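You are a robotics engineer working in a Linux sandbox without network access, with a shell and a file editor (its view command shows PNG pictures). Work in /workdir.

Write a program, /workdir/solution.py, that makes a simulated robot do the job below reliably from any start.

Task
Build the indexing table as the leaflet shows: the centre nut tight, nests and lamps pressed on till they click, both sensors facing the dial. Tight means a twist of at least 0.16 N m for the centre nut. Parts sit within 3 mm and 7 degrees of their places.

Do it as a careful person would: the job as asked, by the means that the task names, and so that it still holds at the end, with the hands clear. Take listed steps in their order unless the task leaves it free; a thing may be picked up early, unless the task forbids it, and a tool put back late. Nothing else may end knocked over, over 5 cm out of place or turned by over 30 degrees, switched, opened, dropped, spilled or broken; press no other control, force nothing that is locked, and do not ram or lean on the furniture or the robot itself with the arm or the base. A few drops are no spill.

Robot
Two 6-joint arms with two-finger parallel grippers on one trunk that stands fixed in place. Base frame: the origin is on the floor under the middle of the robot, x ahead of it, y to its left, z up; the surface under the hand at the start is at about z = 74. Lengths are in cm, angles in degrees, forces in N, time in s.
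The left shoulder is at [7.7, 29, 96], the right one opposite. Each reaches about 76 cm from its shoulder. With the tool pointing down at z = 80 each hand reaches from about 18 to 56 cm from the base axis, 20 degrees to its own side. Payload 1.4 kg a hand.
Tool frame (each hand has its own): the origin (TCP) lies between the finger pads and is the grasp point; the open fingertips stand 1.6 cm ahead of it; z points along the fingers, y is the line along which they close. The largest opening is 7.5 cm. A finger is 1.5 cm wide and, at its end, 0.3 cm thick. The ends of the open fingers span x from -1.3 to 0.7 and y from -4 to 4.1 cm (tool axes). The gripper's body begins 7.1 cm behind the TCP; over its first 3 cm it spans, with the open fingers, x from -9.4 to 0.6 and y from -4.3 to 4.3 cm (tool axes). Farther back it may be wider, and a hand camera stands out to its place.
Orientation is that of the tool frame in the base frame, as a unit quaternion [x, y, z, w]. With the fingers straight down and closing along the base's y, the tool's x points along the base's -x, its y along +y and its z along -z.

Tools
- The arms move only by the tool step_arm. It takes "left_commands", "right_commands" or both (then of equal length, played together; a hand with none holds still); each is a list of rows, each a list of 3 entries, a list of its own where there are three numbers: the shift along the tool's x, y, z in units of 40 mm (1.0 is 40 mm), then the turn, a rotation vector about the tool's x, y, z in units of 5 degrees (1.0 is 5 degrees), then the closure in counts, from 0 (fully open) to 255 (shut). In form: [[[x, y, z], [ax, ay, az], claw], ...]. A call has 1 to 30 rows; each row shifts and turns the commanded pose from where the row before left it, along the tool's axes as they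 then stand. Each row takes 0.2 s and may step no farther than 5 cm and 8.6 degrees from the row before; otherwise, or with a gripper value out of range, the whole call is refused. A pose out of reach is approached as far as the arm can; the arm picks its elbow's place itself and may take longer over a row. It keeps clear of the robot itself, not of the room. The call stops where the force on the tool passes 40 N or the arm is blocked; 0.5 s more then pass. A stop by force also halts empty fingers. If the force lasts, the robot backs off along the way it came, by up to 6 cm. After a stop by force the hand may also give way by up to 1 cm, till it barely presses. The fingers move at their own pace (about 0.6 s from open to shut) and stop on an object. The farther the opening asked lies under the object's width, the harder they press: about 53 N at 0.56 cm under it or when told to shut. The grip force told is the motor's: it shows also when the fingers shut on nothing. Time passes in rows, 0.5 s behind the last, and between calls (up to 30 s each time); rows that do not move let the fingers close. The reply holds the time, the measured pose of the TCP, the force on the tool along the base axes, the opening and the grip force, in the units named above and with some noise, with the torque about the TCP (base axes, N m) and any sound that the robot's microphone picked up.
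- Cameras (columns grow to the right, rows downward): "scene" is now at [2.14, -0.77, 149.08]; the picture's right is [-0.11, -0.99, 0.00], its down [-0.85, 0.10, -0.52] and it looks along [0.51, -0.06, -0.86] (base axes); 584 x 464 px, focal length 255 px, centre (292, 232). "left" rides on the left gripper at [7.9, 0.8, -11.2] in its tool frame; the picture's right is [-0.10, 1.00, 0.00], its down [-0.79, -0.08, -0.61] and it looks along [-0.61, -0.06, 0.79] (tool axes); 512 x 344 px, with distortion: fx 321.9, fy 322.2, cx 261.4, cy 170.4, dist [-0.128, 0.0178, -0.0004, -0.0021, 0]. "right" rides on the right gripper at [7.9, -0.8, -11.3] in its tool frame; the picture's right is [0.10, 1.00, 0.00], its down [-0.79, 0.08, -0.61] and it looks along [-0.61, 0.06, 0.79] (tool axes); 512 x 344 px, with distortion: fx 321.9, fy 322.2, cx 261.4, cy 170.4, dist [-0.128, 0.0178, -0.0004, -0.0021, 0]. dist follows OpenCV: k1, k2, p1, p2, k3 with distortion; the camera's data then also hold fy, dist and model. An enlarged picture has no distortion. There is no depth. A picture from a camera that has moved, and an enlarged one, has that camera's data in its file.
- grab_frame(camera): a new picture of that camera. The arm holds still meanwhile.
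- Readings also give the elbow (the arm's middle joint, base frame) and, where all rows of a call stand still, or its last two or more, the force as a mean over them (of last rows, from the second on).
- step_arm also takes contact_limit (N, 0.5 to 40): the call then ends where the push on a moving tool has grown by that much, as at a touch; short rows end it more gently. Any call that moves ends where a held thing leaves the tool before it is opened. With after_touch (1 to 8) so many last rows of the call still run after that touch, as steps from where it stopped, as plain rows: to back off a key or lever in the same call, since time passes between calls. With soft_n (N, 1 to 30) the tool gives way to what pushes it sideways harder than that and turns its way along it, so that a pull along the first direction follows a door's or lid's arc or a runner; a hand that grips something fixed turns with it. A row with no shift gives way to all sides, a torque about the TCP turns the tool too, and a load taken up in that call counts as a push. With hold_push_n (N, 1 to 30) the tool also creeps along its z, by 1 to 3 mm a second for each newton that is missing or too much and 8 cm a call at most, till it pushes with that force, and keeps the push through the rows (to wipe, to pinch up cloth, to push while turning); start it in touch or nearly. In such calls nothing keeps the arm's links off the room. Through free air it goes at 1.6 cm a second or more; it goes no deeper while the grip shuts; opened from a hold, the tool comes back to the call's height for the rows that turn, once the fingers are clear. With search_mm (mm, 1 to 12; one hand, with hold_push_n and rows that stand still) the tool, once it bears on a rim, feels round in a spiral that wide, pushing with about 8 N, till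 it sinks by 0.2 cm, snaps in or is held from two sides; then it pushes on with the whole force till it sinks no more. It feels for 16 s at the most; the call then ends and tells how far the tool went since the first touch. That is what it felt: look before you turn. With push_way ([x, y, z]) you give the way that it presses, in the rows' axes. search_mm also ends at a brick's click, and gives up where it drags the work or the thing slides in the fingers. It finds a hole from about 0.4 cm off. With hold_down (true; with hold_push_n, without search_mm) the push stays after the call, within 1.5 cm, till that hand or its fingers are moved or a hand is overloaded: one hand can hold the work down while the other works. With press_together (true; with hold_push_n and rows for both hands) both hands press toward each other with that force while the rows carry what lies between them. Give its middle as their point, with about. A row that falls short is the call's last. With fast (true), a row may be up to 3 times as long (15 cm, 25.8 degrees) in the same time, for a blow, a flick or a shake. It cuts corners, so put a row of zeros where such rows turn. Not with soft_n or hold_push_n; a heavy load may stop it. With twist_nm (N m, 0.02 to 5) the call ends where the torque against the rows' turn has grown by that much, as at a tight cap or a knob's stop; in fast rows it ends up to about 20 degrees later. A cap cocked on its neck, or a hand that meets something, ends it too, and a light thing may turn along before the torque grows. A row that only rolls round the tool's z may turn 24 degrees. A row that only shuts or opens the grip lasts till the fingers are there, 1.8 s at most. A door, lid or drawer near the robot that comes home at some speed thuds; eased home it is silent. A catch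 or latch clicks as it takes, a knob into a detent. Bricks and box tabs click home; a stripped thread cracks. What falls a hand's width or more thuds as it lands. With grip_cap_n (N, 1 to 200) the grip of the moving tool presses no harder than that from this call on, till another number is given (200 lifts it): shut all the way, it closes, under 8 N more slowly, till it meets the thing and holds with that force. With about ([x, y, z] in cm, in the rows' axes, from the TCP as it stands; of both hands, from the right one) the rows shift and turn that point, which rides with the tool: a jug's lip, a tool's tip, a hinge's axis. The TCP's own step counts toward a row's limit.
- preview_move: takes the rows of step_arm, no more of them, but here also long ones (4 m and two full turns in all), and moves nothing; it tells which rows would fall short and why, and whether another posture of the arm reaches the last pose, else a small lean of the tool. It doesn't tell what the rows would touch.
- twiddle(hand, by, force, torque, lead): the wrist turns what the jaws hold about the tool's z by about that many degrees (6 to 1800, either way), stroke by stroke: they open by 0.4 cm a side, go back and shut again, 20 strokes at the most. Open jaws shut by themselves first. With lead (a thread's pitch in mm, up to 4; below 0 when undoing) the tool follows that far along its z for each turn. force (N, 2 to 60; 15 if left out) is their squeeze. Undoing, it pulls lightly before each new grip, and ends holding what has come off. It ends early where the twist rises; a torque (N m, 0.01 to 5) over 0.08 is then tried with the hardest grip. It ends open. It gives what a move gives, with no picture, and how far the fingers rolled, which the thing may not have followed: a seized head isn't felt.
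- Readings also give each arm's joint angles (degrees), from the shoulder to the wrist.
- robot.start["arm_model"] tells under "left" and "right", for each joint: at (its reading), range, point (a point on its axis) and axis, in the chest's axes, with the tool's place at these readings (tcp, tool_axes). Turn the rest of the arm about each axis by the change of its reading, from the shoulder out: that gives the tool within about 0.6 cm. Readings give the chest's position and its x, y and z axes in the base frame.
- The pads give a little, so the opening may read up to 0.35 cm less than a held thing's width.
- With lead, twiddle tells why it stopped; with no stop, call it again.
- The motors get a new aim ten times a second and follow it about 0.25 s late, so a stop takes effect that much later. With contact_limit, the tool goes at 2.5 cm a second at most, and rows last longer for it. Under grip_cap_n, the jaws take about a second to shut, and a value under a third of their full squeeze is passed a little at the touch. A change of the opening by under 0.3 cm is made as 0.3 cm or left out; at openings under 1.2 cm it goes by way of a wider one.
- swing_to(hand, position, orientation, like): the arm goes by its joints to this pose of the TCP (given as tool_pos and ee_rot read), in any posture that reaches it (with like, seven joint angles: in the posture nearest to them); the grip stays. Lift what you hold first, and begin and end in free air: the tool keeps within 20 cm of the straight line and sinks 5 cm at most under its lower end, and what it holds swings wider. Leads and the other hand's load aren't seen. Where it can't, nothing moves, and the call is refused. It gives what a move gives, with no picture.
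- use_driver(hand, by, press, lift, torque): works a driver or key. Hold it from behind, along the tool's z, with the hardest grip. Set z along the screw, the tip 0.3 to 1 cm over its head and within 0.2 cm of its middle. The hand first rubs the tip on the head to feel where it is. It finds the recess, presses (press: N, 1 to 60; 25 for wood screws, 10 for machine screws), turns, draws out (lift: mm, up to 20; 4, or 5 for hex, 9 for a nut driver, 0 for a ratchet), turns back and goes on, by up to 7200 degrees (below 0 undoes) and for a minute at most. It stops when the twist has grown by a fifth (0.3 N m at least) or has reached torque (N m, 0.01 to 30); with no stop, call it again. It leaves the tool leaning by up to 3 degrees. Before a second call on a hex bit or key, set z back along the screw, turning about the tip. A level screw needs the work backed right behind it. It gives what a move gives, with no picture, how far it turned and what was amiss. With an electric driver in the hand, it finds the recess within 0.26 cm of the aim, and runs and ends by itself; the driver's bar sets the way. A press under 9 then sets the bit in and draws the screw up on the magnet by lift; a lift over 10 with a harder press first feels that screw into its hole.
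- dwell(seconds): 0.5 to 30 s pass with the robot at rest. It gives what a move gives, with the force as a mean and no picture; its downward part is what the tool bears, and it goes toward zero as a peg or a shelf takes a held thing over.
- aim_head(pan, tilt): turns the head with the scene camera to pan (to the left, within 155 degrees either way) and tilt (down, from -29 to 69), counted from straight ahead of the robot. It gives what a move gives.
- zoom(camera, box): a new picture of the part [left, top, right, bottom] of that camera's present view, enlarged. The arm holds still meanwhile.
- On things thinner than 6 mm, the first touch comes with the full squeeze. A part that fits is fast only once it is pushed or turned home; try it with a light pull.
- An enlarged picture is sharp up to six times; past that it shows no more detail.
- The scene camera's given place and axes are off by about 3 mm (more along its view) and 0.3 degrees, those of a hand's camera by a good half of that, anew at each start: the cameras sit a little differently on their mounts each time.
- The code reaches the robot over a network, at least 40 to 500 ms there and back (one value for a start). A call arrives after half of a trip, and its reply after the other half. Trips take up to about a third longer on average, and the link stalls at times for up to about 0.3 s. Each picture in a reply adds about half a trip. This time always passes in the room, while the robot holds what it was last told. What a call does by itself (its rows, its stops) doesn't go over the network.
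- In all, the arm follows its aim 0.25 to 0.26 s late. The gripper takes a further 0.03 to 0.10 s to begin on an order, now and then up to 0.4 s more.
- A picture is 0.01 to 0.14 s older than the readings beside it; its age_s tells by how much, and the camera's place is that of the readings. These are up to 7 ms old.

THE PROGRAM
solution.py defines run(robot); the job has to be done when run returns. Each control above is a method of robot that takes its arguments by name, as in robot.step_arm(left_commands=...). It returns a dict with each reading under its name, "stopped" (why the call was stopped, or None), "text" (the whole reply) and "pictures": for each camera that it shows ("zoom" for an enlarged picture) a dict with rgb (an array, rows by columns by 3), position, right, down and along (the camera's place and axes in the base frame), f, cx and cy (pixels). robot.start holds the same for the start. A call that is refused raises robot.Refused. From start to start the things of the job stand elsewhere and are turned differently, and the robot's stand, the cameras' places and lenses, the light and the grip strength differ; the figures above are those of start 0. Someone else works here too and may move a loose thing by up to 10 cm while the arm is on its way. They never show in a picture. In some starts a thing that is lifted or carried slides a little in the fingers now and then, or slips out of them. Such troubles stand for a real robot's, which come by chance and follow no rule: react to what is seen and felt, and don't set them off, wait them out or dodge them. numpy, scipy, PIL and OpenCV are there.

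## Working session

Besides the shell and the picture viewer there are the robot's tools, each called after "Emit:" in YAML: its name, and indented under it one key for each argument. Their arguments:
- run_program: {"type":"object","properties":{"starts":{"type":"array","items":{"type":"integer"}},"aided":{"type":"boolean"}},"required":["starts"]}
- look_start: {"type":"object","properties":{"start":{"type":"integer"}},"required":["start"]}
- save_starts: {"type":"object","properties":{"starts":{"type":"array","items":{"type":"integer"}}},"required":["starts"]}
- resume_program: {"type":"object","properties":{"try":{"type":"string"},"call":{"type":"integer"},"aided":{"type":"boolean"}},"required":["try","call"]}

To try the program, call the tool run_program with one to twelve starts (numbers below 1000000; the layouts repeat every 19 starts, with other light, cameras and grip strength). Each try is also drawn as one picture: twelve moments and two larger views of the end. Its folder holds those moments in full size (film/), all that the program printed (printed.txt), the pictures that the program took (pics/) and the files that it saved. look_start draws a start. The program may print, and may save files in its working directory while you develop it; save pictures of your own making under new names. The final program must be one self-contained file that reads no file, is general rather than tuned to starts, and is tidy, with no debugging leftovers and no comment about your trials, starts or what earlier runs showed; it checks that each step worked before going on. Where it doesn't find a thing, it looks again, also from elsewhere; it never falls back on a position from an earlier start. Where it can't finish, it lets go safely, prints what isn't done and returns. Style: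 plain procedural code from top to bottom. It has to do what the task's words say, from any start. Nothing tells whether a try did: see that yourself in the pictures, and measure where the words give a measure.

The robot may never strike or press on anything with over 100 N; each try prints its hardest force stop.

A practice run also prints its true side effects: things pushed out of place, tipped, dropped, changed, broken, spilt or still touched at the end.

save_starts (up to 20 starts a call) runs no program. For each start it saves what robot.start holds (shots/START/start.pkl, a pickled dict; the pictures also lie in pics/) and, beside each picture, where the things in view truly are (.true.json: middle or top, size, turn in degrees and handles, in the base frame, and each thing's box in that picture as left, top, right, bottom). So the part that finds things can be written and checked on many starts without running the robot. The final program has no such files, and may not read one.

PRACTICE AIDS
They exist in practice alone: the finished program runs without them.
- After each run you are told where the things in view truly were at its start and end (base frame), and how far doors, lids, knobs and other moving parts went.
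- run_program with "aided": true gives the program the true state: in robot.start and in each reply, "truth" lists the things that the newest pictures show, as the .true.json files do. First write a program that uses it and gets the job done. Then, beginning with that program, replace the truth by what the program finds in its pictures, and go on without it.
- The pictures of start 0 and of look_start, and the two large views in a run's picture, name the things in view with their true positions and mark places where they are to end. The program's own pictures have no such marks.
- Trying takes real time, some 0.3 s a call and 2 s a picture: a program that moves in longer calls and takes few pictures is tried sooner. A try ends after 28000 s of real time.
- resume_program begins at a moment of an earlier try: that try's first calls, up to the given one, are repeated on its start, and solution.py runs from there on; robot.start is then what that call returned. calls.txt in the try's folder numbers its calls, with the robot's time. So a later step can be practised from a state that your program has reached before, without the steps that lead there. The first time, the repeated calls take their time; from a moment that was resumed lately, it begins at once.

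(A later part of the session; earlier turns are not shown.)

```bash
cd /workdir && cat src/5_arms.py src/7_steps.py
```

```text
# ---------------------------------------------------------------- the arms

SIDES = {"left": 1, "right": -1}
UPPER_ARM = 26.4
FOREARM = np.array([-6, 0, 24.5])
WRIST = 7.4
HAND = np.array([4.4, 0, 16.63])
FULL_STRETCH = UPPER_ARM + norm(FOREARM)
JOINT_RANGE = np.array([[-145, -88, 2, -88, -88, -118], [145, 118, 175, 88, 88, 118]])
STIFFNESS = np.radians([80, 80, 80, 10, 10, 10])            # N m for each degree that a joint is off its aim
FRICTION = np.array([0.18, 0.7, 0.4, 0.33, 0.27, 0.25])    # how far a moving joint trails its aim
BACKLASH = np.array([0.14, 0, 0, 0, 0.05, 0.05])
SHAKE = np.r_[np.linspace(2.0, 0.45, 12) * (-1) ** np.arange(1, 13), 0]    # in units of friction
OPENING = 7.5
PAD = np.array([0.07, 0, 1.1])     # the middle of the fingertips' pads in the tool frame

# An arm's errors: six joint offsets, a shift of the shoulder, three sags, six of the camera's mount.
USUAL_ERRORS = np.r_[np.zeros(9), 0.2, 0.25, 0.05, np.zeros(6)]
ERROR_SPREAD = np.r_[0.6, 0.6, 0.6, 3, 3, 4, 1, 1, 0.5, [0.12] * 3, [0.12] * 3, [0.17] * 3]


def shoulder(hand):
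    return np.array([6, 30 * SIDES[hand], 96.0])


def forward(hand, joints):
    """The tool's pose at these joint angles; a list of them gives a stack of poses."""
    swing, lift, elbow, pitch, yaw, roll = np.asarray(joints, float).T
    wrist = rot("y", lift + elbow + pitch)
    R = wrist @ rot("x", yaw) @ rot("z", roll)
    place = [2, 0, 0] + rot("y", lift)[..., 2] * UPPER_ARM + rot("y", lift + elbow) @ FOREARM
    return frame(shoulder(hand), rot("z", swing)) @ frame(place + wrist[..., 2] * WRIST + R @ HAND, R)


def inverse(hand, T):
    """The joint angles for a pose or a stack of poses, and how far the arm has to stretch."""
    x, y, z = (T[..., :3, 3] - T[..., :3, :3] @ HAND - shoulder(hand)).T
    swing = np.degrees(np.arctan2(y, x))
    R = rot("z", -swing) @ T[..., :3, :3]
    pitch = np.arctan2(R[..., 0, 2], R[..., 2, 2]) % (2 * np.pi)
    out, up = np.hypot(x, y) - 2 - WRIST * np.sin(pitch), z - WRIST * np.cos(pitch)
    stretch, fore = np.hypot(out, up), norm(FOREARM)
    bend = np.arccos(np.clip((stretch ** 2 - UPPER_ARM ** 2 - fore ** 2) / (2 * UPPER_ARM * fore), -1, 0.99))
    lift = np.arctan2(out, up) - np.arctan2(fore * np.sin(bend), UPPER_ARM + fore * np.cos(bend))
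    elbow = bend + np.arctan2(-FOREARM[0], FOREARM[2])
    rest = [lift, elbow, pitch - lift - elbow, -np.arcsin(R[..., 1, 2]), np.arctan2(R[..., 1, 0], R[..., 1, 1])]
    return np.stack([swing, *np.degrees(rest)], -1), stretch


def tool_turn(yaw, tilt):
    """Fingers down and closing level, leaning by tilt toward the bearing yaw."""
    return rot("z", yaw) @ rot("y", -np.asarray(tilt, float)) @ np.diag([-1.0, 1, -1])


def joint_errors(errors, joints):
    """What the true joint angles have beyond the motors': offsets, and sag under the arm's weight."""
    angles = np.radians(np.cumsum(joints[..., 1:4], -1) + [0, -13.8, 0])
    levers = np.cumsum((np.sin(angles) * [2.6, 2.5, 1.5])[..., ::-1], -1)[..., ::-1] - [4, 2.5, 0.4]
    extra = np.zeros(joints.shape)
    extra[..., 1:4] = levers * errors[9:12]
    return errors[:6] + extra


def true_pose(arm, joints, errors):
    return frame(errors[6:9]) @ forward(arm.hand, joints + joint_errors(errors, joints))


def tool_pose(arm):
    return true_pose(arm, arm.motors + arm.slack, arm.errors)


def camera_pose(arm):
    return tool_pose(arm) @ nudged(arm.mount, arm.errors[12:])


def read_pose(hand, reply):
    return frame(reply[hand + "_tool_pos"], Rotation.from_quat(reply[hand + "_ee_rot"]).as_matrix())


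def read_joints(hand, reply):
    """The motors' angles, refined by the finer reading of the tool's pose."""
    told = np.delete(reply[hand + "_joint angles"], 2) - [0, 0, 0, 0, 90, 0]
    joints = told * np.where([1, 0, 0, 0, 1, 1], -SIDES[hand], 1)
    pose, *others = forward(hand, joints + np.vstack([np.zeros(6), 0.1 * np.eye(6)]))
    weights = np.repeat([3, 1], 3)
    slopes = np.array([weights * step_to(pose, other) / 0.1 for other in others])
    miss = weights * step_to(pose, read_pose(hand, reply))
    return joints + np.linalg.solve(slopes @ slopes.T + np.eye(6), slopes @ miss)


def new_arm(hand, start):
    motors, gap = read_joints(hand, start), start[hand + "_finger_gap"]
    return SimpleNamespace(hand=hand, motors=motors, aim=motors, slack=np.zeros(6), droop=np.zeros(6),
                           mount=inv(read_pose(hand, start)) @ as_view(start["pictures"][hand])["pose"],
                           errors=USUAL_ERRORS, sightings=[], gap=gap, asked_gap=gap, gain=1.0, load=None, hold=None)


def take_readings(job, reply):
    for arm in job.arms.values():
        motors = read_joints(arm.hand, reply)
        arm.slack = np.clip(arm.slack - (motors - arm.motors), -BACKLASH, BACKLASH)
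        arm.motors, arm.gap = motors, reply[arm.hand + "_finger_gap"]
    return reply


def bearing(arm, joints, push=0.0):
    """How far aims must lie off these joint angles to carry the load and press it down by so many newtons."""
    weight, point = (0, PAD) if arm.load is None else (KINDS[arm.load.kind].weight, arm.hold[:3, 3])
    here, *others = [forward(arm.hand, joints + turn)[..., 2, :] @ np.r_[point, 1]
                     for turn in np.vstack([np.zeros(6), 0.01 * np.eye(6)])]
    levers = (np.stack(others, -1) - here[..., None]) / 100 / np.radians(0.01)
    return arm.droop + (weight - push) * levers / STIFFNESS


def stay(job, arm):
    """Tells an arm to be where it is, so that its aim is known."""
    aim = arm.motors + bearing(arm, arm.motors)
    pose, arm.aim = forward(arm.hand, aim), arm.motors
    with suppress(job.robot.Refused):
        take_readings(job, job.robot.swing_to(hand=arm.hand, position=pose[:3, 3].tolist(),
                                              orientation=Rotation.from_matrix(pose[:3, :3]).as_quat().tolist()))
        arm.aim = aim


def play(job, arm, aims, **options):
    """Plays rows through these joint angles, until they end or are stopped."""
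    closure, rows = int(round(255 * (1 - arm.asked_gap / OPENING))), []
    for aim in aims:
        step = step_to(*forward(arm.hand, [arm.aim, aim]))
        count = int(max(norm(step[:3]) / 4.6, norm(step[3:]) / 8)) + 1
        poses = forward(arm.hand, np.linspace(arm.aim, aim, count + 1))
        rows += [[(step[:3] / 4).tolist(), (step[3:] / 5).tolist(), closure] for step in map(step_to, poses, poses[1:])]
        arm.aim = aim
    for first in range(0, len(rows), 30):
        reply = take_readings(job, job.robot.step_arm(**{arm.hand + "_commands": rows[first:first + 30]}, **options))
        if reply["stopped"]:
            slipped = "left the tool" in reply["stopped"]
            if slipped:
                arm.load = None
            stay(job, arm)
            require(not slipped, "it slipped out of the fingers")
            break
    return reply


def paced(arm, aims, pace):
    """Aims along the same way, at most pace apart, with a soft start and end."""
    aims = np.vstack([arm.aim, aims])
    poses = forward(arm.hand, aims)
    steps = np.array(list(map(step_to, poses, poses[1:])))
    effort = np.r_[0, np.cumsum(np.maximum(norm(steps[:, :3]) / pace, norm(steps[:, 3:]) / 7.5) + 1e-6)]
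    count = int(np.ceil(effort[-1])) + 1
    speed = np.minimum(np.minimum(np.arange(count), np.arange(count)[::-1]) + 1, 2.0)
    marks = np.cumsum(speed) / speed.sum() * effort[-1]
    return np.array([np.interp(marks, effort, angles) for angles in aims.T]).T


def wanted_angles(arm, poses):
    """Where the motors would have to stand for these poses of the true tool, and the arm's stretch."""
    joints, stretch = inverse(arm.hand, frame(-arm.errors[6:9]) @ np.array(poses))
    return joints - joint_errors(arm.errors, joints), stretch


def motor_angles(arm, poses):
    return np.clip(wanted_angles(arm, poses)[0], *(JOINT_RANGE + [[1], [-1]]))


def leading(arm, poses, push=0.0):
    """Aims that lead the true tool through poses, ahead of each joint by its friction."""
    goals = motor_angles(arm, poses)
    reached, way, aims = arm.motors + arm.slack, np.zeros(6), []
    for goal in goals:
        moving = np.abs(goal - reached) > 0.05
        reached, way = np.where(moving, goal, reached), np.where(moving, np.sign(goal - reached), way)
        aims.append(reached + way * (FRICTION + BACKLASH))
    return aims + bearing(arm, goals, push)


def follow(job, arm, poses, pace=4.0):
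    require(not play(job, arm, paced(arm, leading(arm, poses), pace))["stopped"], "the arm met something")


def line(start, end):
    """Poses on the straight way to end, about a centimetre apart."""
    step = step_to(start, end)
    count = int(max(norm(step[:3]), norm(step[3:]) / 4)) + 1
    return [nudged(start, step * share) for share in np.arange(1, count + 1) / count]


def move(job, arm, goal, pace=2.0):
    follow(job, arm, line(tool_pose(arm), goal), pace)


def settle(job, arm, goal, learning=0.0):
    """Moves to a near pose, where a fading shake frees the joints of their friction and play.

    In free air, a share of what the joints then rest off their goal is learnt as their droop.
    """
    joints = motor_angles(arm, goal)
    shake = SHAKE[:, None] * (FRICTION + BACKLASH) * [1, 1, 1, -1, 1, 1]
    play(job, arm, np.r_[paced(arm, leading(arm, line(tool_pose(arm), goal)), 1.5), joints + bearing(arm, joints) + shake])
    arm.slack = np.zeros(6)
    arm.droop = arm.droop + learning * np.clip(joints - arm.motors, -0.7, 0.7)


def lower(job, arm, goal, push):
    """A short, slow move that ends pressing down by so many newtons."""
    joints = motor_angles(arm, goal)
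    lead = np.clip((joints - arm.motors) / 0.15, -1, 1) * (FRICTION + BACKLASH)
    going = np.linspace(arm.motors, joints, 6)[1:] + lead + bearing(arm, joints)
    play(job, arm, np.r_[going, np.linspace(going[-1], joints + bearing(arm, joints, push), 4)[1:]])


def press(job, arm, joints, push):
    """Presses down by so many newtons from these joint angles; tells whether something clicked."""
    return bool(play(job, arm, paced(arm, [joints + bearing(arm, joints, push)], 0.6)).get("heard"))


def set_gap(job, arm, gap, **options):
    arm.asked_gap = min(gap, OPENING)
    play(job, arm, [arm.aim], **options)


# ---------------------------------------------------------------- the gripper and its camera

def hull(corners):
    corners = np.array(corners, float)
    planes = np.unique(ConvexHull(corners).equations.round(6), axis=0)
    return dict(corners=corners, planes=planes, pose=np.eye(4), colour=None)


def box(xs, ys, zs):
    return hull([(x, y, z) for x in xs for y in ys for z in zs])


def finger(side):
    """A finger whose inner face lies at y = 0."""
    sections = [(1.7, -0.55, 0.3), (-1, -3.1, 0.9), (-3.7, -5.8, 1.9), (-5.3, -7.4, 2.5)]
    return hull([(x, side * y, z) for z, back, thick in sections for x in (back, 0.7) for y in (0, thick)])


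def filling(solids, spacing):
    """Points spread through convex solids."""
    points = []
    for solid in solids:
        corners = apply(solid["pose"], solid["corners"].reshape(-1, 3))
        shares = np.linspace(0, 1, int(norm(np.ptp(corners, axis=0)) / spacing) + 2)[:, None, None, None]
        points.append((corners[:, None] * (1 - shares) + corners[None] * shares).reshape(-1, 3))
    points = np.vstack(points)
    return points[np.unique(np.round(points / spacing), axis=0, return_index=True)[1]]


FINGERS = {side: finger(side) for side in (1, -1)}
BODY = [box((-9.4, 0.7), (-5.5, 5.5), (-7.1, -5.3)), box((-9.4, 0.7), (-4.5, 4.5), (-21, -7.1)),
        box((0.7, 7.5), (-1.5, 1.5), (-13.5, -11)), hull([(x, y, z) for y in (-2.3, 2.3) for x, z in
                                                        ((6.9, -12.2), (9, -10.5), (10.7, -12.6), (8.6, -14.3))])]
FINGER_POINTS = filling([FINGERS[1]], 0.6)
BODY_POINTS = filling(BODY, 1.6)
SIGHT_LINE = np.vstack([np.linspace((7.9, 0, -11.2), (1.2, y, -0.5), 14) for y in (-1, 0, 1)])


def fingers_at(gap):
    return [dict(FINGERS[side], pose=flat(y=side * gap / 2)) for side in (1, -1)]


def finger_points(gap):
    points = FINGER_POINTS + [0, gap / 2, 0]
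    return np.r_[points, points * [1, -1, 1]]


def in_the_way(arm):
    """The solids of a hand that hide things from its camera: the fingers and what they hold."""
    solids = fingers_at(arm.gap)
    if arm.load is not None:
        solids += placed(KINDS[arm.load.kind].model, arm.hold)
    return placed(solids, tool_pose(arm))


def hand_view(job, arm, middle=None, radius=None):
    """A picture of the hand's camera: all of it, or enlarged round a ball."""
    wide = job.wide[arm.hand]
    size = np.array(wide["rgb"].shape[1::-1], float)
    centre, half = size / 2, size / 2
    if middle is not None:
        view = dict(wide, pose=camera_pose(arm))
        half = half * np.clip(radius * wide["f"] / norm(middle - view["pose"][:3, 3]) / half[1], 0.25, 1)
        centre = np.clip(project(view, middle), half, size - half)
    picture = job.robot.zoom(camera=arm.hand, box=np.r_[centre - half, centre + half].tolist())["pictures"]["zoom"]
    return dict(as_view(picture, arm.gain), pose=camera_pose(arm))


def note_sighting(job, arm, found):
    """Keeps a fit of the base plate for the arm's calibration."""
    scatter = np.linalg.inv(found["info"] + 1e-3 * np.eye(6)) + np.diag(np.repeat([0.04, 0.08], 3) ** 2)
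    arm.sightings.append((arm.motors + arm.slack, inv(camera_pose(arm)) @ found["pose"],
                          np.linalg.inv(np.linalg.cholesky(scatter))))


def calibrate(job, arm):
    """Fits the arm's errors to all its sightings of the base plate."""
    joints, seen, weights = map(np.array, zip(*arm.sightings))

    def residuals(errors):
        miss = inv(job.base) @ true_pose(arm, joints, errors) @ nudged(arm.mount, errors[12:]) @ seen
        steps = np.c_[miss[:, :3, 3], np.degrees(Rotation.from_matrix(miss[:, :3, :3]).as_rotvec())]
        return np.r_[(weights @ steps[..., None]).ravel(), (errors - USUAL_ERRORS) / ERROR_SPREAD]

    arm.errors = least_squares(residuals, arm.errors, loss="soft_l1", f_scale=2, x_scale=ERROR_SPREAD).x


# ---------------------------------------------------------------- the steps of the leaflet

THREAD_LENGTH = 0.7
THREAD_PITCH = 0.125


def leaflet_steps():
    """Each step: the kind of part, the step that it sits on (None: the base plate), its pose on
    that, how far it slides down, and how it is fastened."""
    def step(name, kind, on, seat, rise, fasten=None):
        return SimpleNamespace(name=name, kind=kind, on=on, seat=seat, rise=rise, fasten=fasten, part=None, yaw=0.0)

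    steps = [step("tall bush", "tall bush", None, flat(), 7.7),
             step("short bush", "short bush", None, flat(0, -7), 3.3),
             step("crank", "crank", None, flat(0, -7, 1.2, -90), 2.1),
             step("star wheel", "star wheel", None, flat(z=1.8), 5.9),
             step("dial", "dial", "star wheel", flat(z=2.6), 3.3),
             step("centre nut", "nut", None, flat(z=6.7), 1.0, "screw")]
    stations = {"blue": 90, "green": 0, "yellow": -90, "red": 180}
    steps += [step("nest for " + shade, "nest", "dial", flat(yaw=yaw) @ flat(5.35, 0, 0.6), 0.6, "click")
              for shade, yaw in stations.items()]
    steps += [step(shade + " workpiece", shade + " workpiece", "nest for " + shade, flat(z=0.8), 1.1)
              for shade in stations]
    posts = {"far": flat(9.6, 0, 0, 180), "left": flat(0, 9.6, 0, -90)}
    steps += [step(side + " post", "post", None, seat, 1.5) for side, seat in posts.items()]
    steps += [step(side + " sensor", "sensor", side + " post", flat(z=6.2), 1.0) for side in posts]
    steps += [step("green lamp", "green lamp", None, flat(8.5, -12.5, 1.4), 0.7, "click"),
              step("red lamp", "red lamp", "green lamp", flat(z=3.25), 0.75, "click")]
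    return {entry.name: entry for entry in steps}


def seat_of(job, step):
    """The pose that a step's part is to have; what it sits on may be turned within its play."""
    below = job.steps.get(step.on)
    return (seat_of(job, below) @ flat(yaw=below.yaw) if below else job.base) @ step.seat


def done_steps(job):
    return [step for step in job.steps.values() if step.part is not None]


def loose_parts(job, kind=None):
    return [part for part in job.parts if kind in (None, part.kind) and part.pose is not None
            and all(part is not step.part for step in job.steps.values())]


def restack(job):
    for step in done_steps(job):
        step.part.pose = seat_of(job, step) @ flat(yaw=step.yaw)


def rides_on(job, step, carrier):
    return step is carrier or (step.on is not None and rides_on(job, job.steps[step.on], carrier))
```

```bash
cd /workdir && cat src/6_plan.py src/4_survey.py; cat devhooks.py xf.py build.py
```

```text
# ---------------------------------------------------------------- keeping clear and choosing grips

CELL = 0.25
GRID_CORNER = np.array([-20, -110.0])
GRID_SHAPE = (880, 520)
GRIP_TILTS, GRIP_HEIGHTS = np.reshape(np.meshgrid(np.r_[-30:0:10, 0:41:5, 43:65:3], (0, 0.5, 1)), (2, -1))
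BEARINGS = np.arange(0, 360, 10)
JAW_PLAY = 1.6      # how much wider than a part the jaws stand while they go round it
HOVER = 3.0
TALLEST = 7.2       # of the loose parts: an empty hand travels above them, wherever they stand


def solids_of(parts):
    return [solid for part in parts if part.pose is not None for solid in placed(KINDS[part.kind].model, part.pose)]


def scenery(job, *without):
    """The solids of the base plate and of all parts that lie somewhere."""
    return placed(BASE, job.base) + solids_of(part for part in job.parts if all(part is not other for other in without))


def height_map(job, solids):
    """The height over each cell of the bench of the leaflet and of these solids."""
    stairs = [prism(rectangle(2, 43), 0, min(3.4 * (i + 1), 27), None, flat(2 * i + 0.7)) for i in range(9)]
    shapes = [(apply(solid["pose"], solid["corners"]), solid["planes"] is not None)
              for solid in solids + placed(stairs, job.leaflet)]
    ground = np.full(GRID_SHAPE, BENCH_Z, np.float32)
    for corners, convex in sorted(shapes, key=lambda shape: shape[0][..., 2].max()):
        paint(ground, (corners[..., :2] - GRID_CORNER) / CELL, float(corners[..., 2].max()), convex)
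    return ground


def widened(ground, margin):
    size = 2 * int(round(margin / CELL)) + 1
    return cv2.dilate(ground, cv2.getStructuringElement(cv2.MORPH_ELLIPSE, (size, size)))


def grounds_of(job, solids):
    """Height maps of some solids with a tight, a roomy and a wide margin."""
    ground = height_map(job, solids)
    return [widened(ground, margin) for margin in (0.25, 0.9, 2.0)]


def headroom(ground, poses, points):
    """For each pose, the least height of the points over the ground."""
    world = (poses[:, :3, :3] @ points.T + poses[:, :3, 3:]).astype(np.float32)
    columns = np.clip((world[:, 0] - GRID_CORNER[0]) / CELL + 0.5, 0, GRID_SHAPE[1] - 1).astype(int)
    rows = np.clip((world[:, 1] - GRID_CORNER[1]) / CELL + 0.5, 0, GRID_SHAPE[0] - 1).astype(int)
    return (world[:, 2] - ground[rows, columns]).min(1)


def travel(job, arm, goal):
    """Takes the tool to a pose: straight up, across just over all that is in the way, straight down."""
    start = tool_pose(arm)
    ends = motor_angles(arm, [start, goal])
    poses = true_pose(arm, np.linspace(*ends, int(np.abs(ends[1] - ends[0]).max() / 1.5) + 2), arm.errors)
    points = np.r_[finger_points(arm.gap), finger_points(max(arm.gap, arm.asked_gap)), BODY_POINTS]
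    ground = widened(height_map(job, scenery(job)), 2.5)
    if arm.load is None:
        ground = np.maximum(ground, BENCH_Z + TALLEST)
    else:
        points = np.r_[points, apply(arm.hold, KINDS[arm.load.kind].corners)]
    lift = np.maximum(0, 2.2 - headroom(ground, poses, points))
    heights = maximum_filter1d(poses[:, 2, 3] + lift, 5, mode="nearest")
    poses[:, 2, 3] = np.minimum(np.maximum.accumulate(heights), np.maximum.accumulate(heights[::-1])[::-1])
    follow(job, arm, line(start, poses[0]) + list(poses) + line(poses[-1], goal), 4.0 if arm.load is None else 3.0)


def grips_of(kind):
    """Tool poses in a part's frame: a row for each tilt and height, a column for each bearing."""
    R = tool_turn(BEARINGS[None], GRIP_TILTS[:, None])
    pad = R @ PAD
    lowest = (R @ FINGERS[1]["corners"].T)[..., 2, :].min(-1)
    tips = np.interp(GRIP_HEIGHTS, (0, 1), KINDS[kind].tips)[:, None]
    return frame(np.stack([-pad[..., 0], -pad[..., 1], tips - lowest], -1), R)


def strain(arm, poses):
    """A cost that grows toward the limits of the arm, and is infinite at them."""
    joints, stretch = wanted_angles(arm, poses)
    room = np.minimum(joints - JOINT_RANGE[0], JOINT_RANGE[1] - joints)
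    room = np.c_[room - 4, (FULL_STRETCH - 0.15 - stretch) * 4]
    return np.where(room.min(1) > 0, 1.5 * (np.maximum(0, 1 - room / 15) ** 2).sum(1), np.inf)


def pose_costs(arm, kind, poses, grounds, rise):
    """How awkward each tool pose is for gripping a part or letting it go, coming from so far above."""
    tilt = -np.degrees(np.arcsin(poses[:, 2, 0]))
    cost = np.maximum(strain(arm, poses), strain(arm, raised(poses, rise))) + (tilt / np.where(tilt < 0, 25, 45)) ** 2
    usable = np.flatnonzero(np.isfinite(cost))
    tight, roomy, wide = grounds
    fingers = np.r_[finger_points(KINDS[kind].width), finger_points(KINDS[kind].width + JAW_PLAY)]
    for ground, points, needed, penalty in ((tight, fingers, 0.05, np.inf), (roomy, BODY_POINTS, 0.3, np.inf),
                                            (roomy, fingers, 0.05, 0.6), (wide, BODY_POINTS, 0.7, 0.6),
                                            (wide, BODY_POINTS, 2.0, 0.4), (tight, SIGHT_LINE, 0, 1.5)):
        cost[usable[headroom(ground, poses[usable], points) < needed]] += penalty
    return cost


def grip_costs(arm, kind, pose, grounds, rise=HOVER):
    poses = (pose @ grips_of(kind)).reshape(-1, 4, 4)
    return pose_costs(arm, kind, poses, grounds, rise).reshape(-1, len(BEARINGS)) + 0.6 * GRIP_HEIGHTS[:, None]


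def askew(kind, most=0):
    """For each bearing, a cost for how far the jaws stand off the part's flats."""
    flats = KINDS[kind].flats
    angle = np.abs(wrapped(BEARINGS, flats)) if flats else np.zeros(len(BEARINGS))
    return np.where(angle > most, np.inf, angle / 10)


def turns_of(kind):
    """The angles by which a part can be turned and look the same."""
    return np.arange(0, 360, KINDS[kind].turn or 10)


def onward_costs(kind, at_end):
    """For each grip, the least cost at the end of a carry, however the part is turned there."""
    return np.min([np.roll(at_end, turn // 10, 1) for turn in turns_of(kind)], 0)


def free_spots(job, part):
    """Clear places on the bench, near the robot, where a part can be put down and gripped anew."""
    radius = KINDS[part.kind].radius
    ground = height_map(job, scenery(job, part))
    room = cv2.distanceTransform((ground <= BENCH_Z).astype(np.uint8), cv2.DIST_L2, 5) * CELL - radius
    rows, columns = np.mgrid[0:GRID_SHAPE[0]:4, 0:GRID_SHAPE[1]:4].reshape(2, -1)
    spots = np.c_[np.c_[columns, rows] * CELL + GRID_CORNER, np.full(len(rows), BENCH_Z)]
    edge = (np.array([32.5, 65]) - np.abs(apply(inv(job.bench), spots)[:, :2])).min(1)
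    usable = (edge > radius + 2.5) & (room[rows, columns] > 1.5)
    spots, cramped = spots[usable], 4 * np.maximum(0, 5 - room[rows, columns][usable])
    left, right = (np.abs(norm(spots[:, :2] - shoulder(hand)[:2]) - 40) for hand in SIDES)
    chosen = []
    for away in (np.maximum(left, right), left, right, left, right):
        chosen.append(spots[(away + cramped).argmin()])
        cramped = cramped + 100 * (norm(spots - chosen[-1]) < 8)
    return chosen


def seat_costs(job, step, grounds):
    """For each hand, the cost of each grip for putting a step's part on its seat."""
    costs = {}
    for hand, arm in job.arms.items():
        cost = grip_costs(arm, step.kind, seat_of(job, step), grounds, step.rise + HOVER) + askew(step.kind)
        if step.fasten == "screw":
            cost = maximum_filter1d(cost, 11, axis=1, mode="wrap")
        costs[hand] = onward_costs(step.kind, cost)
    return costs


def plan_carry(job, part, step=None, solids=None):
    """Chooses a hand and a grip that take a part to a step's seat, or to a spot from where that works.

    Without a step it goes to a spot. The plan's cost is infinite where nothing works.
    """
    kind, grips, plans = part.kind, grips_of(part.kind), []
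    grounds = grounds_of(job, scenery(job, part) if solids is None else solids)
    lying = {hand: grip_costs(arm, kind, part.pose, grounds) for hand, arm in job.arms.items()}
    seated = seat_costs(job, step, grounds) if step else dict.fromkeys(SIDES, 0)

    def consider(hand, costs, spot):
        best = np.unravel_index(costs.argmin(), costs.shape)
        plans.append(SimpleNamespace(cost=costs[best], arm=job.arms[hand], part=part, grip=grips[best], spot=spot))

    for hand in SIDES:
        consider(hand, lying[hand] + askew(kind) + (seated[hand] if step else np.inf), None)
    for spot in free_spots(job, part) if min(plan.cost for plan in plans) > 2.5 else ():
        there = {hand: grip_costs(arm, kind, flat(*spot), grounds) for hand, arm in job.arms.items()}
        for yaw in BEARINGS[BEARINGS < (KINDS[kind].turn or 10)]:
            turned = {hand: np.roll(there[hand], -yaw // 10, 1) for hand in SIDES}
            onward = 1.5 + min((turned[hand] + askew(kind) + seated[hand]).min() for hand in SIDES)
            for hand in SIDES:
                consider(hand, lying[hand] + askew(kind, 30) + onward_costs(kind, turned[hand]) + onward, flat(*spot, yaw))
    return min(plans, key=lambda plan: plan.cost)


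def turn_costs(job, arm, place, turns, rise):
    """How awkward it is to set the held part at a place, for each of these turns."""
    poses = place @ frame(R=rot("z", turns)) @ inv(arm.hold)
    return pose_costs(arm, arm.load.kind, poses, grounds_of(job, scenery(job)), rise + HOVER)


# ---------------------------------------------------------------- surveying the bench

BENCH = [prism(rectangle(65, 130), 0, 0, "bench", lines="t")]
LEAFLET = [prism(rectangle(29.7, 42.0), -0.5, 0, "grey", frame((0, 0, 0.3), rot("y", -59)) @ flat(14.85), "t")]


def bench_gain(view):
    """Factors that give the bench top its standard colour."""
    x, y = np.meshgrid(np.arange(30, 70.0), np.arange(-55, 55.0))
    pixels = project(view, np.c_[x.ravel(), y.ravel(), np.full(x.size, BENCH_Z)])
    columns, rows = pixels[inside(view, pixels)].astype(int).T
    return BENCH_RGB / np.median(view["rgb"][rows, columns], 0)


def stitched(views):
    """One view from enlarged pieces of the same picture."""
    centre = np.max([view["centre"] for view in views], 0)
    corners = [np.round(centre - view["centre"]).astype(int) for view in views]
    height, width = views[0]["rgb"].shape[:2]
    rgb = np.zeros((*(np.max(corners, 0)[::-1] + (height, width)), 3), np.float32)
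    for view, (left, top) in zip(views, corners):
        rgb[top:top + height, left:left + width] = view["rgb"]
    return dict(rgb=rgb, f=views[0]["f"], centre=centre, pose=views[0]["pose"])


def find_base(view):
    guesses = [flat(46, 0, PLATE_Z, yaw) for yaw in range(-20, 21, 4)]
    pose, _ = search(view, BASE, guesses, 24, pixels_per_cm=2.5)
    pose, _ = search(view, BASE, [pose @ flat(yaw=yaw) for yaw in (-2, -1, 0, 1, 2)], 2, pixels_per_cm=5)
    return fit(view, BASE, pose, (2, 2, 1, 0.3, 0.3, 3), reaches=(12, 8, 5, 3, 3))


def find_leaflet(view, base):
    guesses = [base @ flat(27, 0, -PLATE_HEIGHT, yaw) for yaw in range(-20, 21, 2)]
    pose, _ = search(view, LEAFLET, guesses, 16, placed(BASE, base), pixels_per_cm=2.5)
    return fit(view, LEAFLET, pose, (2, 2, 0.3, 0.3, 2, 3))


def find_bench(view, base):
    return search(view, BENCH, [base @ flat(13.5, -2, -PLATE_HEIGHT)], 15, pixels_per_cm=1.5)[0]


def colour_spots(view, mask):
    """The pixels deepest inside the patches of a mask, a part's width apart."""
    depth = cv2.distanceTransform(cv2.medianBlur(mask.astype(np.uint8), 5), cv2.DIST_L2, 3)
    pixels_per_cm = view["f"] / 85
    spots = []
    while depth.max() > 0.28 * pixels_per_cm and len(spots) < 30:
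        row, column = np.unravel_index(depth.argmax(), depth.shape)
        spots.append((column, row))
        cv2.circle(depth, (int(column), int(row)), int(depth.max() * 1.2 + 1.5 * pixels_per_cm), 0, -1)
    return spots


def main_colour(kind):
    colours = [solid["colour"] for solid in KINDS[kind].model]
    return next((colour for colour in colours if colour not in (None, "black")), "black")


def yaws_of(kind, step=10):
    return np.arange(0, KINDS[kind].turn or step, step)


def locate(view, kind, guesses, radius, blockers, height_spread=0.03):
    """Searches near the guesses for a part that rests there; gives its fit and a score."""
    model = KINDS[kind].model
    pose, _ = search(view, model, guesses, radius, blockers)
    spread = (0.5, 0.5, height_spread, 0.1, 0.1, 8 if KINDS[kind].turn else 0.01)
    found = fit(view, model, pose, spread, blockers)
    found["score"] = search(view, model, [found["pose"]], 0.15, blockers)[1] + found["share"] - 1
    return found


def find_parts(view, wanted, bench, fixed):
    """Finds on the bench as many of each kind as are wanted; gives a list of (kind, pose)."""
    free = silhouette(view, BENCH, bench) > 0
    free &= cv2.dilate(silhouette(view, fixed, np.eye(4)), np.ones((7, 7), np.uint8)) == 0
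    classes = colour_classes(cv2.GaussianBlur(view["rgb"], (0, 0), 1.0))
    parts, blockers = [], list(fixed)
    for kind in (kind for kind in KINDS if kind in wanted):
        model = KINDS[kind].model
        middle, size = extent(model)
        shades = [COLOURS.index(c) for c in (("grey", "white") if main_colour(kind) == "grey" else [main_colour(kind)])]
        height = 5.5 if kind == "post" else middle[2]
        found = []
        for spot in colour_spots(view, free & np.isin(classes, shades)):
            x, y, _ = on_plane(view, spot, BENCH_Z + height)
            guesses = [flat(x, y, BENCH_Z, yaw) for yaw in yaws_of(kind)]
            found.append(locate(view, kind, guesses, 0.5 * size + 0.5, blockers))
        taken = []
        for best in sorted(found, key=lambda f: -f["score"]):
            apart = all(norm(best["pose"][:2, 3] - pose[:2, 3]) > 2.5 for pose in taken)
            if apart and len(taken) < wanted.count(kind) and best["score"] > 0.35:
                taken.append(best["pose"])
                parts.append((kind, best["pose"]))
                blockers += placed(model, best["pose"])
                free &= cv2.dilate(silhouette(view, model, best["pose"]), np.ones((5, 5), np.uint8)) == 0
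    return parts


def park(job, arm):
    """Takes a hand out of the head camera's way."""
    side = SIDES[arm.hand]
    pose = frame((14, 58 * side, 101), tool_turn(60 * side, 0))
    if norm(tool_pose(arm)[:3, 3] - pose[:3, 3]) < 3:
        return
    if job.base is None:
        follow(job, arm, forward(arm.hand, np.linspace(arm.motors, inverse(arm.hand, pose)[0], 20)))
    else:
        travel(job, arm, pose)


def bench_pictures(job):
    """The head camera's whole view, and its view of the bench enlarged four times."""
    for arm in job.arms.values():
        park(job, arm)
    picture = job.robot.grab_frame(camera="scene")["pictures"]["scene"]
    gain = bench_gain(as_view(picture))
    wide = as_view(picture, gain)
    size = np.array(wide["rgb"].shape[1::-1])
    piece = size // 4
    corners = project(wide, [(x, y, z) for x in (20, 86) for y in (-74, 74) for z in (BENCH_Z, BENCH_Z + 7)])
    low, high = np.clip(corners.min(0), 0, size), np.clip(corners.max(0), 0, size)
    starts = [np.linspace(a, b - n, int(np.ceil((b - a) / (n - 2)))).astype(int) for a, b, n in zip(low, high, piece)]
    boxes = [np.r_[left, top, (left, top) + piece].tolist() for left in starts[0] for top in starts[1]]
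    close = stitched([as_view(job.robot.zoom(camera="scene", box=box)["pictures"]["zoom"], gain) for box in boxes])
    return wide, close


# ======== dev hooks
import pickle, time, os, base64, traceback
np.set_printoptions(precision=2,suppress=True,linewidth=200)
_LOG=open('log.txt','w'); _N=[0,0,0.]; _T0=time.time()
def log(*a):
    print('[%d %.0f]'%(_N[1],_N[2]),*[round(float(x),3) if isinstance(x,(float,np.floating)) else x for x in a],file=_LOG,flush=True)
def _draw(view,items,blockers=()):
    im=np.clip(view['rgb'][:,:,::-1],0,255).astype(np.uint8).copy()
    for (model,T),col in zip(items,[(0,255,255),(255,0,255),(0,255,0),(0,128,255)]*19):
        X,u,n=visible_edges(view,model,T,blockers)
        for x,y in u: cv2.circle(im,(int(x*16),int(y*16)),9,col,-1,cv2.LINE_AA,4)
    return im
_fit=fit; KEEP=[False]
def fit(view,model,T,spread,blockers=(),reaches=(6,4,3,2)):
    f=_fit(view,model,T,spread,blockers,reaches)
    if view['rgb'].shape[1]==512:
        _N[0]+=1; os.makedirs('f',exist_ok=True)
        im=_draw(view,[(model,f['pose'])],blockers); cv2.putText(im,'%d c%d %.2f'%(_N[0],_N[1],f['share']),(4,14),0,.5,(0,0,255),1)
        cv2.imwrite('f/%03d.jpg'%_N[0],im)
        name=next((k for k,v in KINDS.items() if v.model[0]['corners'] is model[0]['corners']),'model')
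        log('   fit',_N[0],name,'share %.2f n %d'%(f['share'],f['count']),step_to(T,f['pose']))
        if KEEP[0]: pickle.dump(dict(rgb=cv2.imencode('.png',np.clip(view['rgb'],0,255).astype('uint8'))[1],view={k:view[k] for k in('f','centre','pose')},name=name,T=T,pose=f['pose'],blockers=blockers,spread=spread,model=model),open('f/%03d.pkl'%_N[0],'wb'))
    return f
class _Robot:
    def __init__(s,r): s._r=r; s.start=r.start; s.Refused=r.Refused; s.last=r.start
    def __getattr__(s,n):
        def call(**kw):
            r=getattr(s._r,n)(**kw); _N[1]+=1
            if 'time_s' in r: _N[2]=r['time_s']; s.last=r
            opts={k:v for k,v in kw.items() if not k.endswith('commands')}
            if n not in('zoom','grab_frame'):
                h=kw.get('hand') or ('left' if 'left_commands' in kw else 'right')
                extra={k:v for k,v in r.items() if k not in s.start and k not in('stopped','text','pictures','truth','stops so far') and not k.startswith('stopped') and 'allow' not in k and 'mean' not in k}
                if VERBOSE[0] or r.get('stopped') or extra: log('  ',n,h[0],len(kw.get(h+'_commands',[])),opts or '','F',r.get(h+'_wrist_force'),'gap',r.get(h+'_finger_gap'),r.get(h+'_finger_force'),r.get('stopped') or '',extra or '')
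            return r
        return call
VERBOSE=[True]
def checkpoint(job,name):
    d={k:v for k,v in vars(job).items() if k not in('robot','wide')}
    d['wide']={h:dict(v,rgb=np.zeros((344,512,0))) for h,v in job.wide.items()}
    pickle.dump((d,_N[1]),open(f'ck_{name}.pkl','wb')); log('checkpoint',name,'call',_N[1])
def restore(robot,blob):
    d,n=pickle.loads(base64.b64decode(blob)); _N[1]=n
    return SimpleNamespace(robot=robot,**d)
def shot(job,name,cam='scene',at=None,mag=5):
    p=job.robot.grab_frame(camera=cam)['pictures'][cam]
    if at is not None:
        v=as_view(p); size=np.array(p['rgb'].shape[1::-1]); c=np.clip(project(v,at),size/mag/2,size-size/mag/2)
        p=job.robot.zoom(camera=cam,box=np.r_[c-size/mag/2,c+size/mag/2].tolist())['pictures']['zoom']
    cv2.imwrite(f's_{name}.jpg',p['rgb'][:,:,::-1]); return p

def keep_survey(job,view):
    im=_draw(view,[(KINDS[p.kind].model,p.pose) for p in job.parts]); cv2.imwrite('survey%d.jpg'%_N[1],im)
    cv2.imwrite('survey%d.png'%_N[1],np.clip(view['rgb'][:,:,::-1],0,255).astype('uint8'))
    pickle.dump(dict(view={k:view[k] for k in('f','centre','pose')},base=job.base,bench=job.bench,leaflet=job.leaflet,done=[(s.name,s.part.pose) for s in done_steps(job)]),open('survey%d.pkl'%_N[1],'wb'))
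def go(job):
    try:
        for step in job.steps.values():
            if step.part is None:
                checkpoint(job,step.name.replace(' ','_'))
                if not do_step(job,step): log('FAILED',step.name); break
        checkpoint(job,'end')
        clear_hands(job)
        for arm in job.arms.values(): park(job,arm)
        shot(job,'end',at=apply(job.base,(1.5,-2,3)),mag=4)
    except Exception: log('CRASH',traceback.format_exc())
    log('END',len(done_steps(job)),'real',time.time()-_T0)

def run(robot):
    robot=_Robot(robot); VERBOSE[0]=False; KEEP[0]=True
    go(restore(robot,BLOB) if 'BLOB' in globals() else new_job(robot))
# usage: build.py [exp.py [checkpoint.pkl]]  -> solution.py   (no args: clean build, log(...) lines stripped)
import sys,glob,base64,re
s=''.join(open(f).read() for f in sorted(glob.glob('/workdir/src/[1-9]_*.py')))
if len(sys.argv)>1:
    s+=open('/workdir/devhooks.py').read()
    if len(sys.argv)>2: s+='BLOB=%r\n'%base64.b64encode(open(sys.argv[2],'rb').read())
    s+=open(sys.argv[1]).read()
else: s=re.sub(r'(?m)^ *log\(.*\n','',s)
open('/workdir/solution.py','w').write(s.rstrip('\n')+'\n'); compile(s,'solution','exec')
```

```bash
cd /workdir && cat src/3_vision.py
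```

```text
# ---------------------------------------------------------------- fitting models to pictures

COLOURS = ("red", "orange", "yellow", "green", "blue", "black", "white", "grey", "bench")
BENCH_RGB = np.array([124.0, 140.0, 150.0])


def as_view(picture, gain=1.0):
    """A picture with its camera as a pose, its colours scaled by gain."""
    axes = np.array([picture["right"], picture["down"], picture["along"]], float).T
    return dict(rgb=(np.asarray(picture["rgb"]) * gain).astype(np.float32), f=picture["f"],
                centre=np.array([picture["cx"], picture["cy"]], float),
                pose=frame(picture["position"], Rotation.from_matrix(axes).as_matrix()))


def project(view, points):
    local = apply(inv(view["pose"]), points)
    return local[..., :2] / np.maximum(local[..., 2:], 0.5) * view["f"] + view["centre"]


def on_plane(view, pixels, z):
    pixels = np.asarray(pixels, float)
    rays = np.concatenate([(pixels - view["centre"]) / view["f"], np.ones(pixels.shape[:-1] + (1,))], -1)
    rays = rays @ view["pose"][:3, :3].T
    return view["pose"][:3, 3] + rays * (z - view["pose"][2, 3]) / np.minimum(rays[..., 2:], -1e-3)


def inside(view, pixels, margin=3):
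    size = np.array(view["rgb"].shape[1::-1])
    return ((pixels > margin) & (pixels < size - 1 - margin)).all(-1)


def rim_edges(solid, eye, name):
    """The visible points of a solid's top or foot rim, as rows of place, direction and slop."""
    top = name != "f"
    up, z, bevel = 2 * top - 1, solid["z"][top], solid["bevels"][top]
    outward = solid["outward"]
    over_side = ((eye[:2] - solid["points"]) * outward).sum(1)
    over_end = up * (eye[2] - z)
    side_shows = (over_side > 0) & (solid["z"][1] > solid["z"][0])
    crease = side_shows & (over_end > 0)
    inward = np.where(crease, 0.5, (over_side + over_end > 0) == side_shows)
    return np.c_[solid["points"] - outward * (bevel * inward)[:, None], z - up * bevel * (1 - inward),
                 outward[:, ::-1] * [-1, 1], np.zeros(len(outward)),
                 solid["slop"] + crease * bevel * 0.6][(side_shows | (over_end > 0)) & ~(crease & (name == "T"))]


def side_edges(solid, eye):
    """The visible points of a solid's upright edges, as rows of place, direction and slop."""
    facing = ((eye[:2] - solid["outline"]) * solid["normal"]).sum(1) > 0
    shows = facing | np.roll(facing, 1)
    corners, slop = solid["outline"][shows], solid["slop"] + 0.03 * (facing & np.roll(facing, 1))[shows]
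    if "radius" in solid and len(corners):
        middle = np.degrees(np.arctan2(eye[1], eye[0]))
        half = np.degrees(np.arccos(min(1, solid["radius"] / norm(eye[:2]))))
        corners, slop = arc((0, 0), solid["radius"], middle - half, middle + half, 2), np.full(2, solid["slop"])
    z0, z1 = solid["z"][0] + solid["bevels"][0], solid["z"][1] - solid["bevels"][1]
    count = int(np.clip((z1 - z0) / 0.19, 2, 16))
    heights = np.tile(z0 + (z1 - z0) * (np.arange(count) + 0.5) / count, len(corners))
    return np.c_[np.repeat(corners, count, 0), heights, np.tile([0, 0, 1], (len(heights), 1)), np.repeat(slop, count)]


def model_edges(model, eye):
    """The edge points that face the eye, as rows of place, direction, slop and the solid's index."""
    edges = [np.zeros((0, 8))]
    for index, solid in enumerate(model):
        local = apply(inv(solid["pose"]), eye)
        for name in solid["lines"]:
            rows = side_edges(solid, local) if name == "s" else rim_edges(solid, local, name)
            edges.append(np.c_[apply(solid["pose"], rows[:, :3]), rows[:, 3:6] @ solid["pose"][:3, :3].T,
                               rows[:, 6], np.full(len(rows), index)])
    return np.vstack(edges)


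def hidden(points, eye, solids, grow, owners=-1):
    """Which points lie behind one of the convex solids, grown by so much, other than their own."""
    behind = np.zeros(len(points), bool)
    for index, solid in enumerate(solids):
        if solid["planes"] is None:
            continue
        planes = solid["planes"] @ inv(solid["pose"])
        near = points @ planes[:, :3].T + planes[:, 3] - grow
        far = planes[:, :3] @ eye + planes[:, 3] - grow
        some = np.flatnonzero(~((near > 0) & (far > 0)).any(1) & (owners != index))
        near = near[some]
        crossing = near / np.where(np.abs(near - far) < 1e-9, 1e-9, near - far)
        behind[some] |= np.where(near > 0, crossing, 0).max(1) < np.where(far > 0, crossing, 1).min(1)
    return behind


def visible_edges(view, model, T, blockers):
    """The rows of model_edges that show in a view, their pixels, and their normals in the picture."""
    eye = apply(inv(T), view["pose"][:3, 3])
    edges = model_edges(model, eye)
    edges = edges[inside(view, project(view, apply(T, edges[:, :3])))]
    edges = edges[~hidden(edges[:, :3], eye, model, -0.03, edges[:, 7])]
    edges = edges[~hidden(apply(T, edges[:, :3]), view["pose"][:3, 3], blockers, 0.08)]
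    pixels = project(view, apply(T, edges[:, :3]))
    along = project(view, apply(T, edges[:, :3] + 0.01 * edges[:, 3:6])) - pixels
    return edges, pixels, along[:, ::-1] * [1, -1] / (norm(along)[:, None] + 1e-12)


def edge_offsets(view, pixels, normals, reach):
    """How far along each normal the nearest clear edge lies, and how much it counts."""
    if "soft" not in view:
        view["soft"] = cv2.GaussianBlur(view["rgb"], (0, 0), 0.8)
    steps = np.arange(-reach - 2, reach + 3)
    profile = 0
    for aside in (-1.5, 0, 1.5):
        spots = pixels[:, None] + steps[:, None] * normals[:, None] + aside * normals[:, None, ::-1] * [1, -1]
        profile = profile + cv2.remap(view["soft"], spots.astype(np.float32), None, cv2.INTER_LINEAR,
                                      borderMode=cv2.BORDER_REPLICATE) / 3
    slope = norm(profile[:, 2:] - profile[:, :-2]) / 2
    before, here, after, steps = slope[:, :-2], slope[:, 1:-1], slope[:, 2:], steps[2:-2]
    peaks = (here >= before) & (here > after) & (here > 1.5)
    score = peaks * here / (here + 12) * np.exp(-(steps / reach) ** 2)
    best = np.arange(len(pixels)), score.argmax(1)
    before, here, after, found = before[best], here[best], after[best], peaks[best]
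    offsets = steps[best[1]] + found * 0.5 * (before - after) / np.minimum(before - 2 * here + after, -1e-6)
    return offsets, found * here / (here + 6)


def fit(view, model, T, spread, blockers=(), reaches=(6, 4, 3, 2)):
    """Refines a pose that is known to within spread (three shifts, three turns, in its own axes).

    Gives the pose, the share of the model's edges that the picture bears out, and the
    information matrix of the picture.
    """
    prior, firmness = T, np.asarray(spread, float) ** -2
    for reach in reaches:
        edges, pixels, normals = visible_edges(view, model, T, blockers)
        if len(edges) < 10:
            return dict(pose=prior, share=0.0, info=np.zeros((6, 6)), count=0)
        points = edges[:, :3]
        pixels_per_cm = view["f"] / np.median(norm(apply(T, points) - view["pose"][:3, 3]))
        grain, slop = max(1, pixels_per_cm / 35), edges[:, 6] * pixels_per_cm
        offsets, weights = edge_offsets(view, pixels, normals, int(round(reach * grain)))
        J = np.array([((project(view, apply(nudged(T, 1e-3 * axis), points)) - pixels) * normals).sum(1)
                      for axis in np.eye(6)]).T / 1e-3
        step = np.zeros(6)
        for scale in np.maximum(reach / np.array([1, 2, 4, 5]), 0.7):
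            scale = np.hypot(scale * grain, slop)
            trust = weights / (1 + ((offsets - J @ step) / scale) ** 2) ** 2 / (2 * scale) ** 2
            info = J.T @ (trust[:, None] * J)
            step = np.linalg.solve(info + np.diag(firmness), J.T @ (trust * offsets) - firmness * step_to(prior, T))
        T = nudged(T, step)
    share = np.mean((weights > 0) & (np.abs(offsets - J @ step) < 1.2 * grain + slop))
    return dict(pose=T, share=share, info=info, count=len(points))


def fit_about(view, model, T, pivot, spread, blockers=(), reaches=(6, 4, 3, 2)):
    """A fit whose spread is told in the axes of another pose; also gives the step that this made."""
    found = fit(view, placed(model, inv(pivot) @ T), pivot, spread, blockers, reaches)
    return dict(found, pose=found["pose"] @ inv(pivot) @ T, step=step_to(pivot, found["pose"]))


def colour_classes(rgb):
    """The index in COLOURS of each pixel of a picture that is balanced on the bench."""
    hue, saturation, value = cv2.split(cv2.cvtColor(rgb, cv2.COLOR_RGB2HSV))
    warmth = (rgb[..., 0] + 1) / (rgb[..., 2] + 1)
    vivid = (saturation > 0.5) & (value * saturation > 32)
    tests = [vivid & ((hue < 13) | (hue > 320)), vivid & (hue < 36), vivid & (hue < 80), vivid & (hue < 185),
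             vivid, value < 58, (warmth > 0.92) & (value > 188), warmth > 0.91]
    return np.select(tests, range(len(tests)), len(tests)).astype(np.uint8)


def cropped(view, middle, radius, pixels_per_cm):
    """The part of a view round a point, at a given scale, with maps of its edges and colours."""
    scale = pixels_per_cm * norm(middle - view["pose"][:3, 3]) / view["f"]
    half = int(radius * pixels_per_cm * 1.25) + 8
    shift = half - project(view, middle) * scale
    warp = np.c_[scale * np.eye(2), shift]
    size = (2 * half + 1, 2 * half + 1)
    soft = cv2.GaussianBlur(view["rgb"], (0, 0), 0.4 / scale) if scale < 0.5 else view["rgb"]
    rgb = cv2.warpAffine(soft, warp, size, borderMode=cv2.BORDER_REPLICATE)
    known = cv2.warpAffine(np.ones(view["rgb"].shape[:2], np.uint8), warp, size) > 0
    soft = cv2.GaussianBlur(rgb, (0, 0), 0.7)
    dx, dy = cv2.Sobel(soft, -1, 1, 0) / 8, cv2.Sobel(soft, -1, 0, 1) / 8
    total = np.hypot(norm(dx), norm(dy))
    edges = [(norm(dx * np.cos(a) + dy * np.sin(a)) / (total + 1e-3)) ** 8 * total / (total + 8)
             for a in np.arange(8) * np.pi / 8]
    classes = colour_classes(rgb)
    colours = [(classes == i) for i in range(len(COLOURS))]
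    colours[COLOURS.index("grey")] |= colours[COLOURS.index("white")]
    maps = np.array([cv2.GaussianBlur((m * known).astype(np.float32), (0, 0), 0.8) for m in edges + colours])
    return dict(rgb=rgb, maps=maps, known=known, pose=view["pose"], f=view["f"] * scale,
                centre=view["centre"] * scale + shift)


def faces(corners):
    """The foot, the top and the sides of a prism, from its two rings of corners."""
    sides = np.stack([corners[0], np.roll(corners[0], 1, 0), np.roll(corners[1], 1, 0), corners[1]], 1)
    return [corners[0], corners[1], *sides]


def paint(canvas, corners, value, convex):
    corners = np.round(np.clip(corners, -3000, 3000) * 16).astype(np.int32)
    for polygon in [cv2.convexHull(corners.reshape(-1, 2))] if convex else faces(corners):
        cv2.fillPoly(canvas, [np.ascontiguousarray(polygon)], value, shift=4)


def silhouette(view, model, T):
    """For each pixel 1 + the index of the colour that the model has there; 255 for any, 0 for none."""
    canvas = np.zeros(view["rgb"].shape[:2], np.uint8)
    for solid in model:
        value = COLOURS.index(solid["colour"]) + 1 if solid["colour"] else 255
        paint(canvas, project(view, apply(T @ solid["pose"], solid["corners"])), value, solid["planes"] is not None)
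    return canvas


def match(crop, model, T, reach, blockers=()):
    """Slides the model's edges and colours over a crop; gives the best score and the pixel shift."""
    _, pixels, normals = visible_edges(crop, model, T, blockers)
    pixels = np.round(pixels).astype(int)
    keep = crop["known"][pixels[:, 1], pixels[:, 0]]
    if keep.sum() < 10:
        return 0.0, np.zeros(2)
    layers = np.round(np.arctan2(normals[keep, 1], normals[keep, 0]) / np.pi * 8).astype(int) % 8
    groups = [(layers, pixels[keep, 1], pixels[keep, 0], 1.0)]
    labels = silhouette(crop, model, T)
    free = crop["known"] & (silhouette(crop, blockers, np.eye(4)) == 0)
    rows, columns = np.nonzero((labels > 0) & (labels < 255) & free)
    if len(rows):
        layers = labels[rows, columns].astype(int) + 7
        groups.append((layers, rows, columns, 0.5))
        around = cv2.dilate(labels, np.ones((7, 7), np.uint8)) > 0
        rows, columns = np.nonzero(around & (labels == 0) & free)
        groups.append((np.full(len(rows), np.bincount(layers).argmax()), rows, columns, -0.5))
    padded = np.pad(crop["maps"], ((0, 0), (reach, reach), (reach, reach)))
    windows = np.lib.stride_tricks.sliding_window_view(padded, (2 * reach + 1,) * 2, (1, 2))
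    score = 0
    for layers, rows, columns, weight in groups:
        pick = np.linspace(0, len(rows) - 1, min(len(rows), 250)).astype(int)
        score = score + weight * windows[layers[pick], rows[pick], columns[pick]].sum(0) / max(len(pick), 1)
    row, column = np.unravel_index(score.argmax(), score.shape)
    return float(score.max()), np.array([column, row]) - reach


def extent(model):
    """The middle of a model and the radius of a ball round it."""
    corners = np.vstack([apply(solid["pose"], solid["corners"]).reshape(-1, 3) for solid in model])
    middle = (corners.min(0) + corners.max(0)) / 2
    return middle, norm(corners - middle).max()


def search(view, model, guesses, radius, blockers=(), pixels_per_cm=8):
    """The best of the guessed poses, each slid sideways by up to radius, and its score."""
    middle, size = extent(model)
    crop = cropped(view, guesses[0][:3, 3], norm(middle) + size + radius, pixels_per_cm)
    best, best_score = guesses[0], 0.0
    for T in guesses:
        score, shift = match(crop, model, T, int(radius * pixels_per_cm), blockers)
        if score > best_score:
            point = apply(T, middle)
            best, best_score = frame(on_plane(crop, project(crop, point) + shift, point[2]) - point) @ T, score
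    return best, best_score
```

```bash
cd /workdir && python3 build.py xf.py
```

```text
(no output)
```

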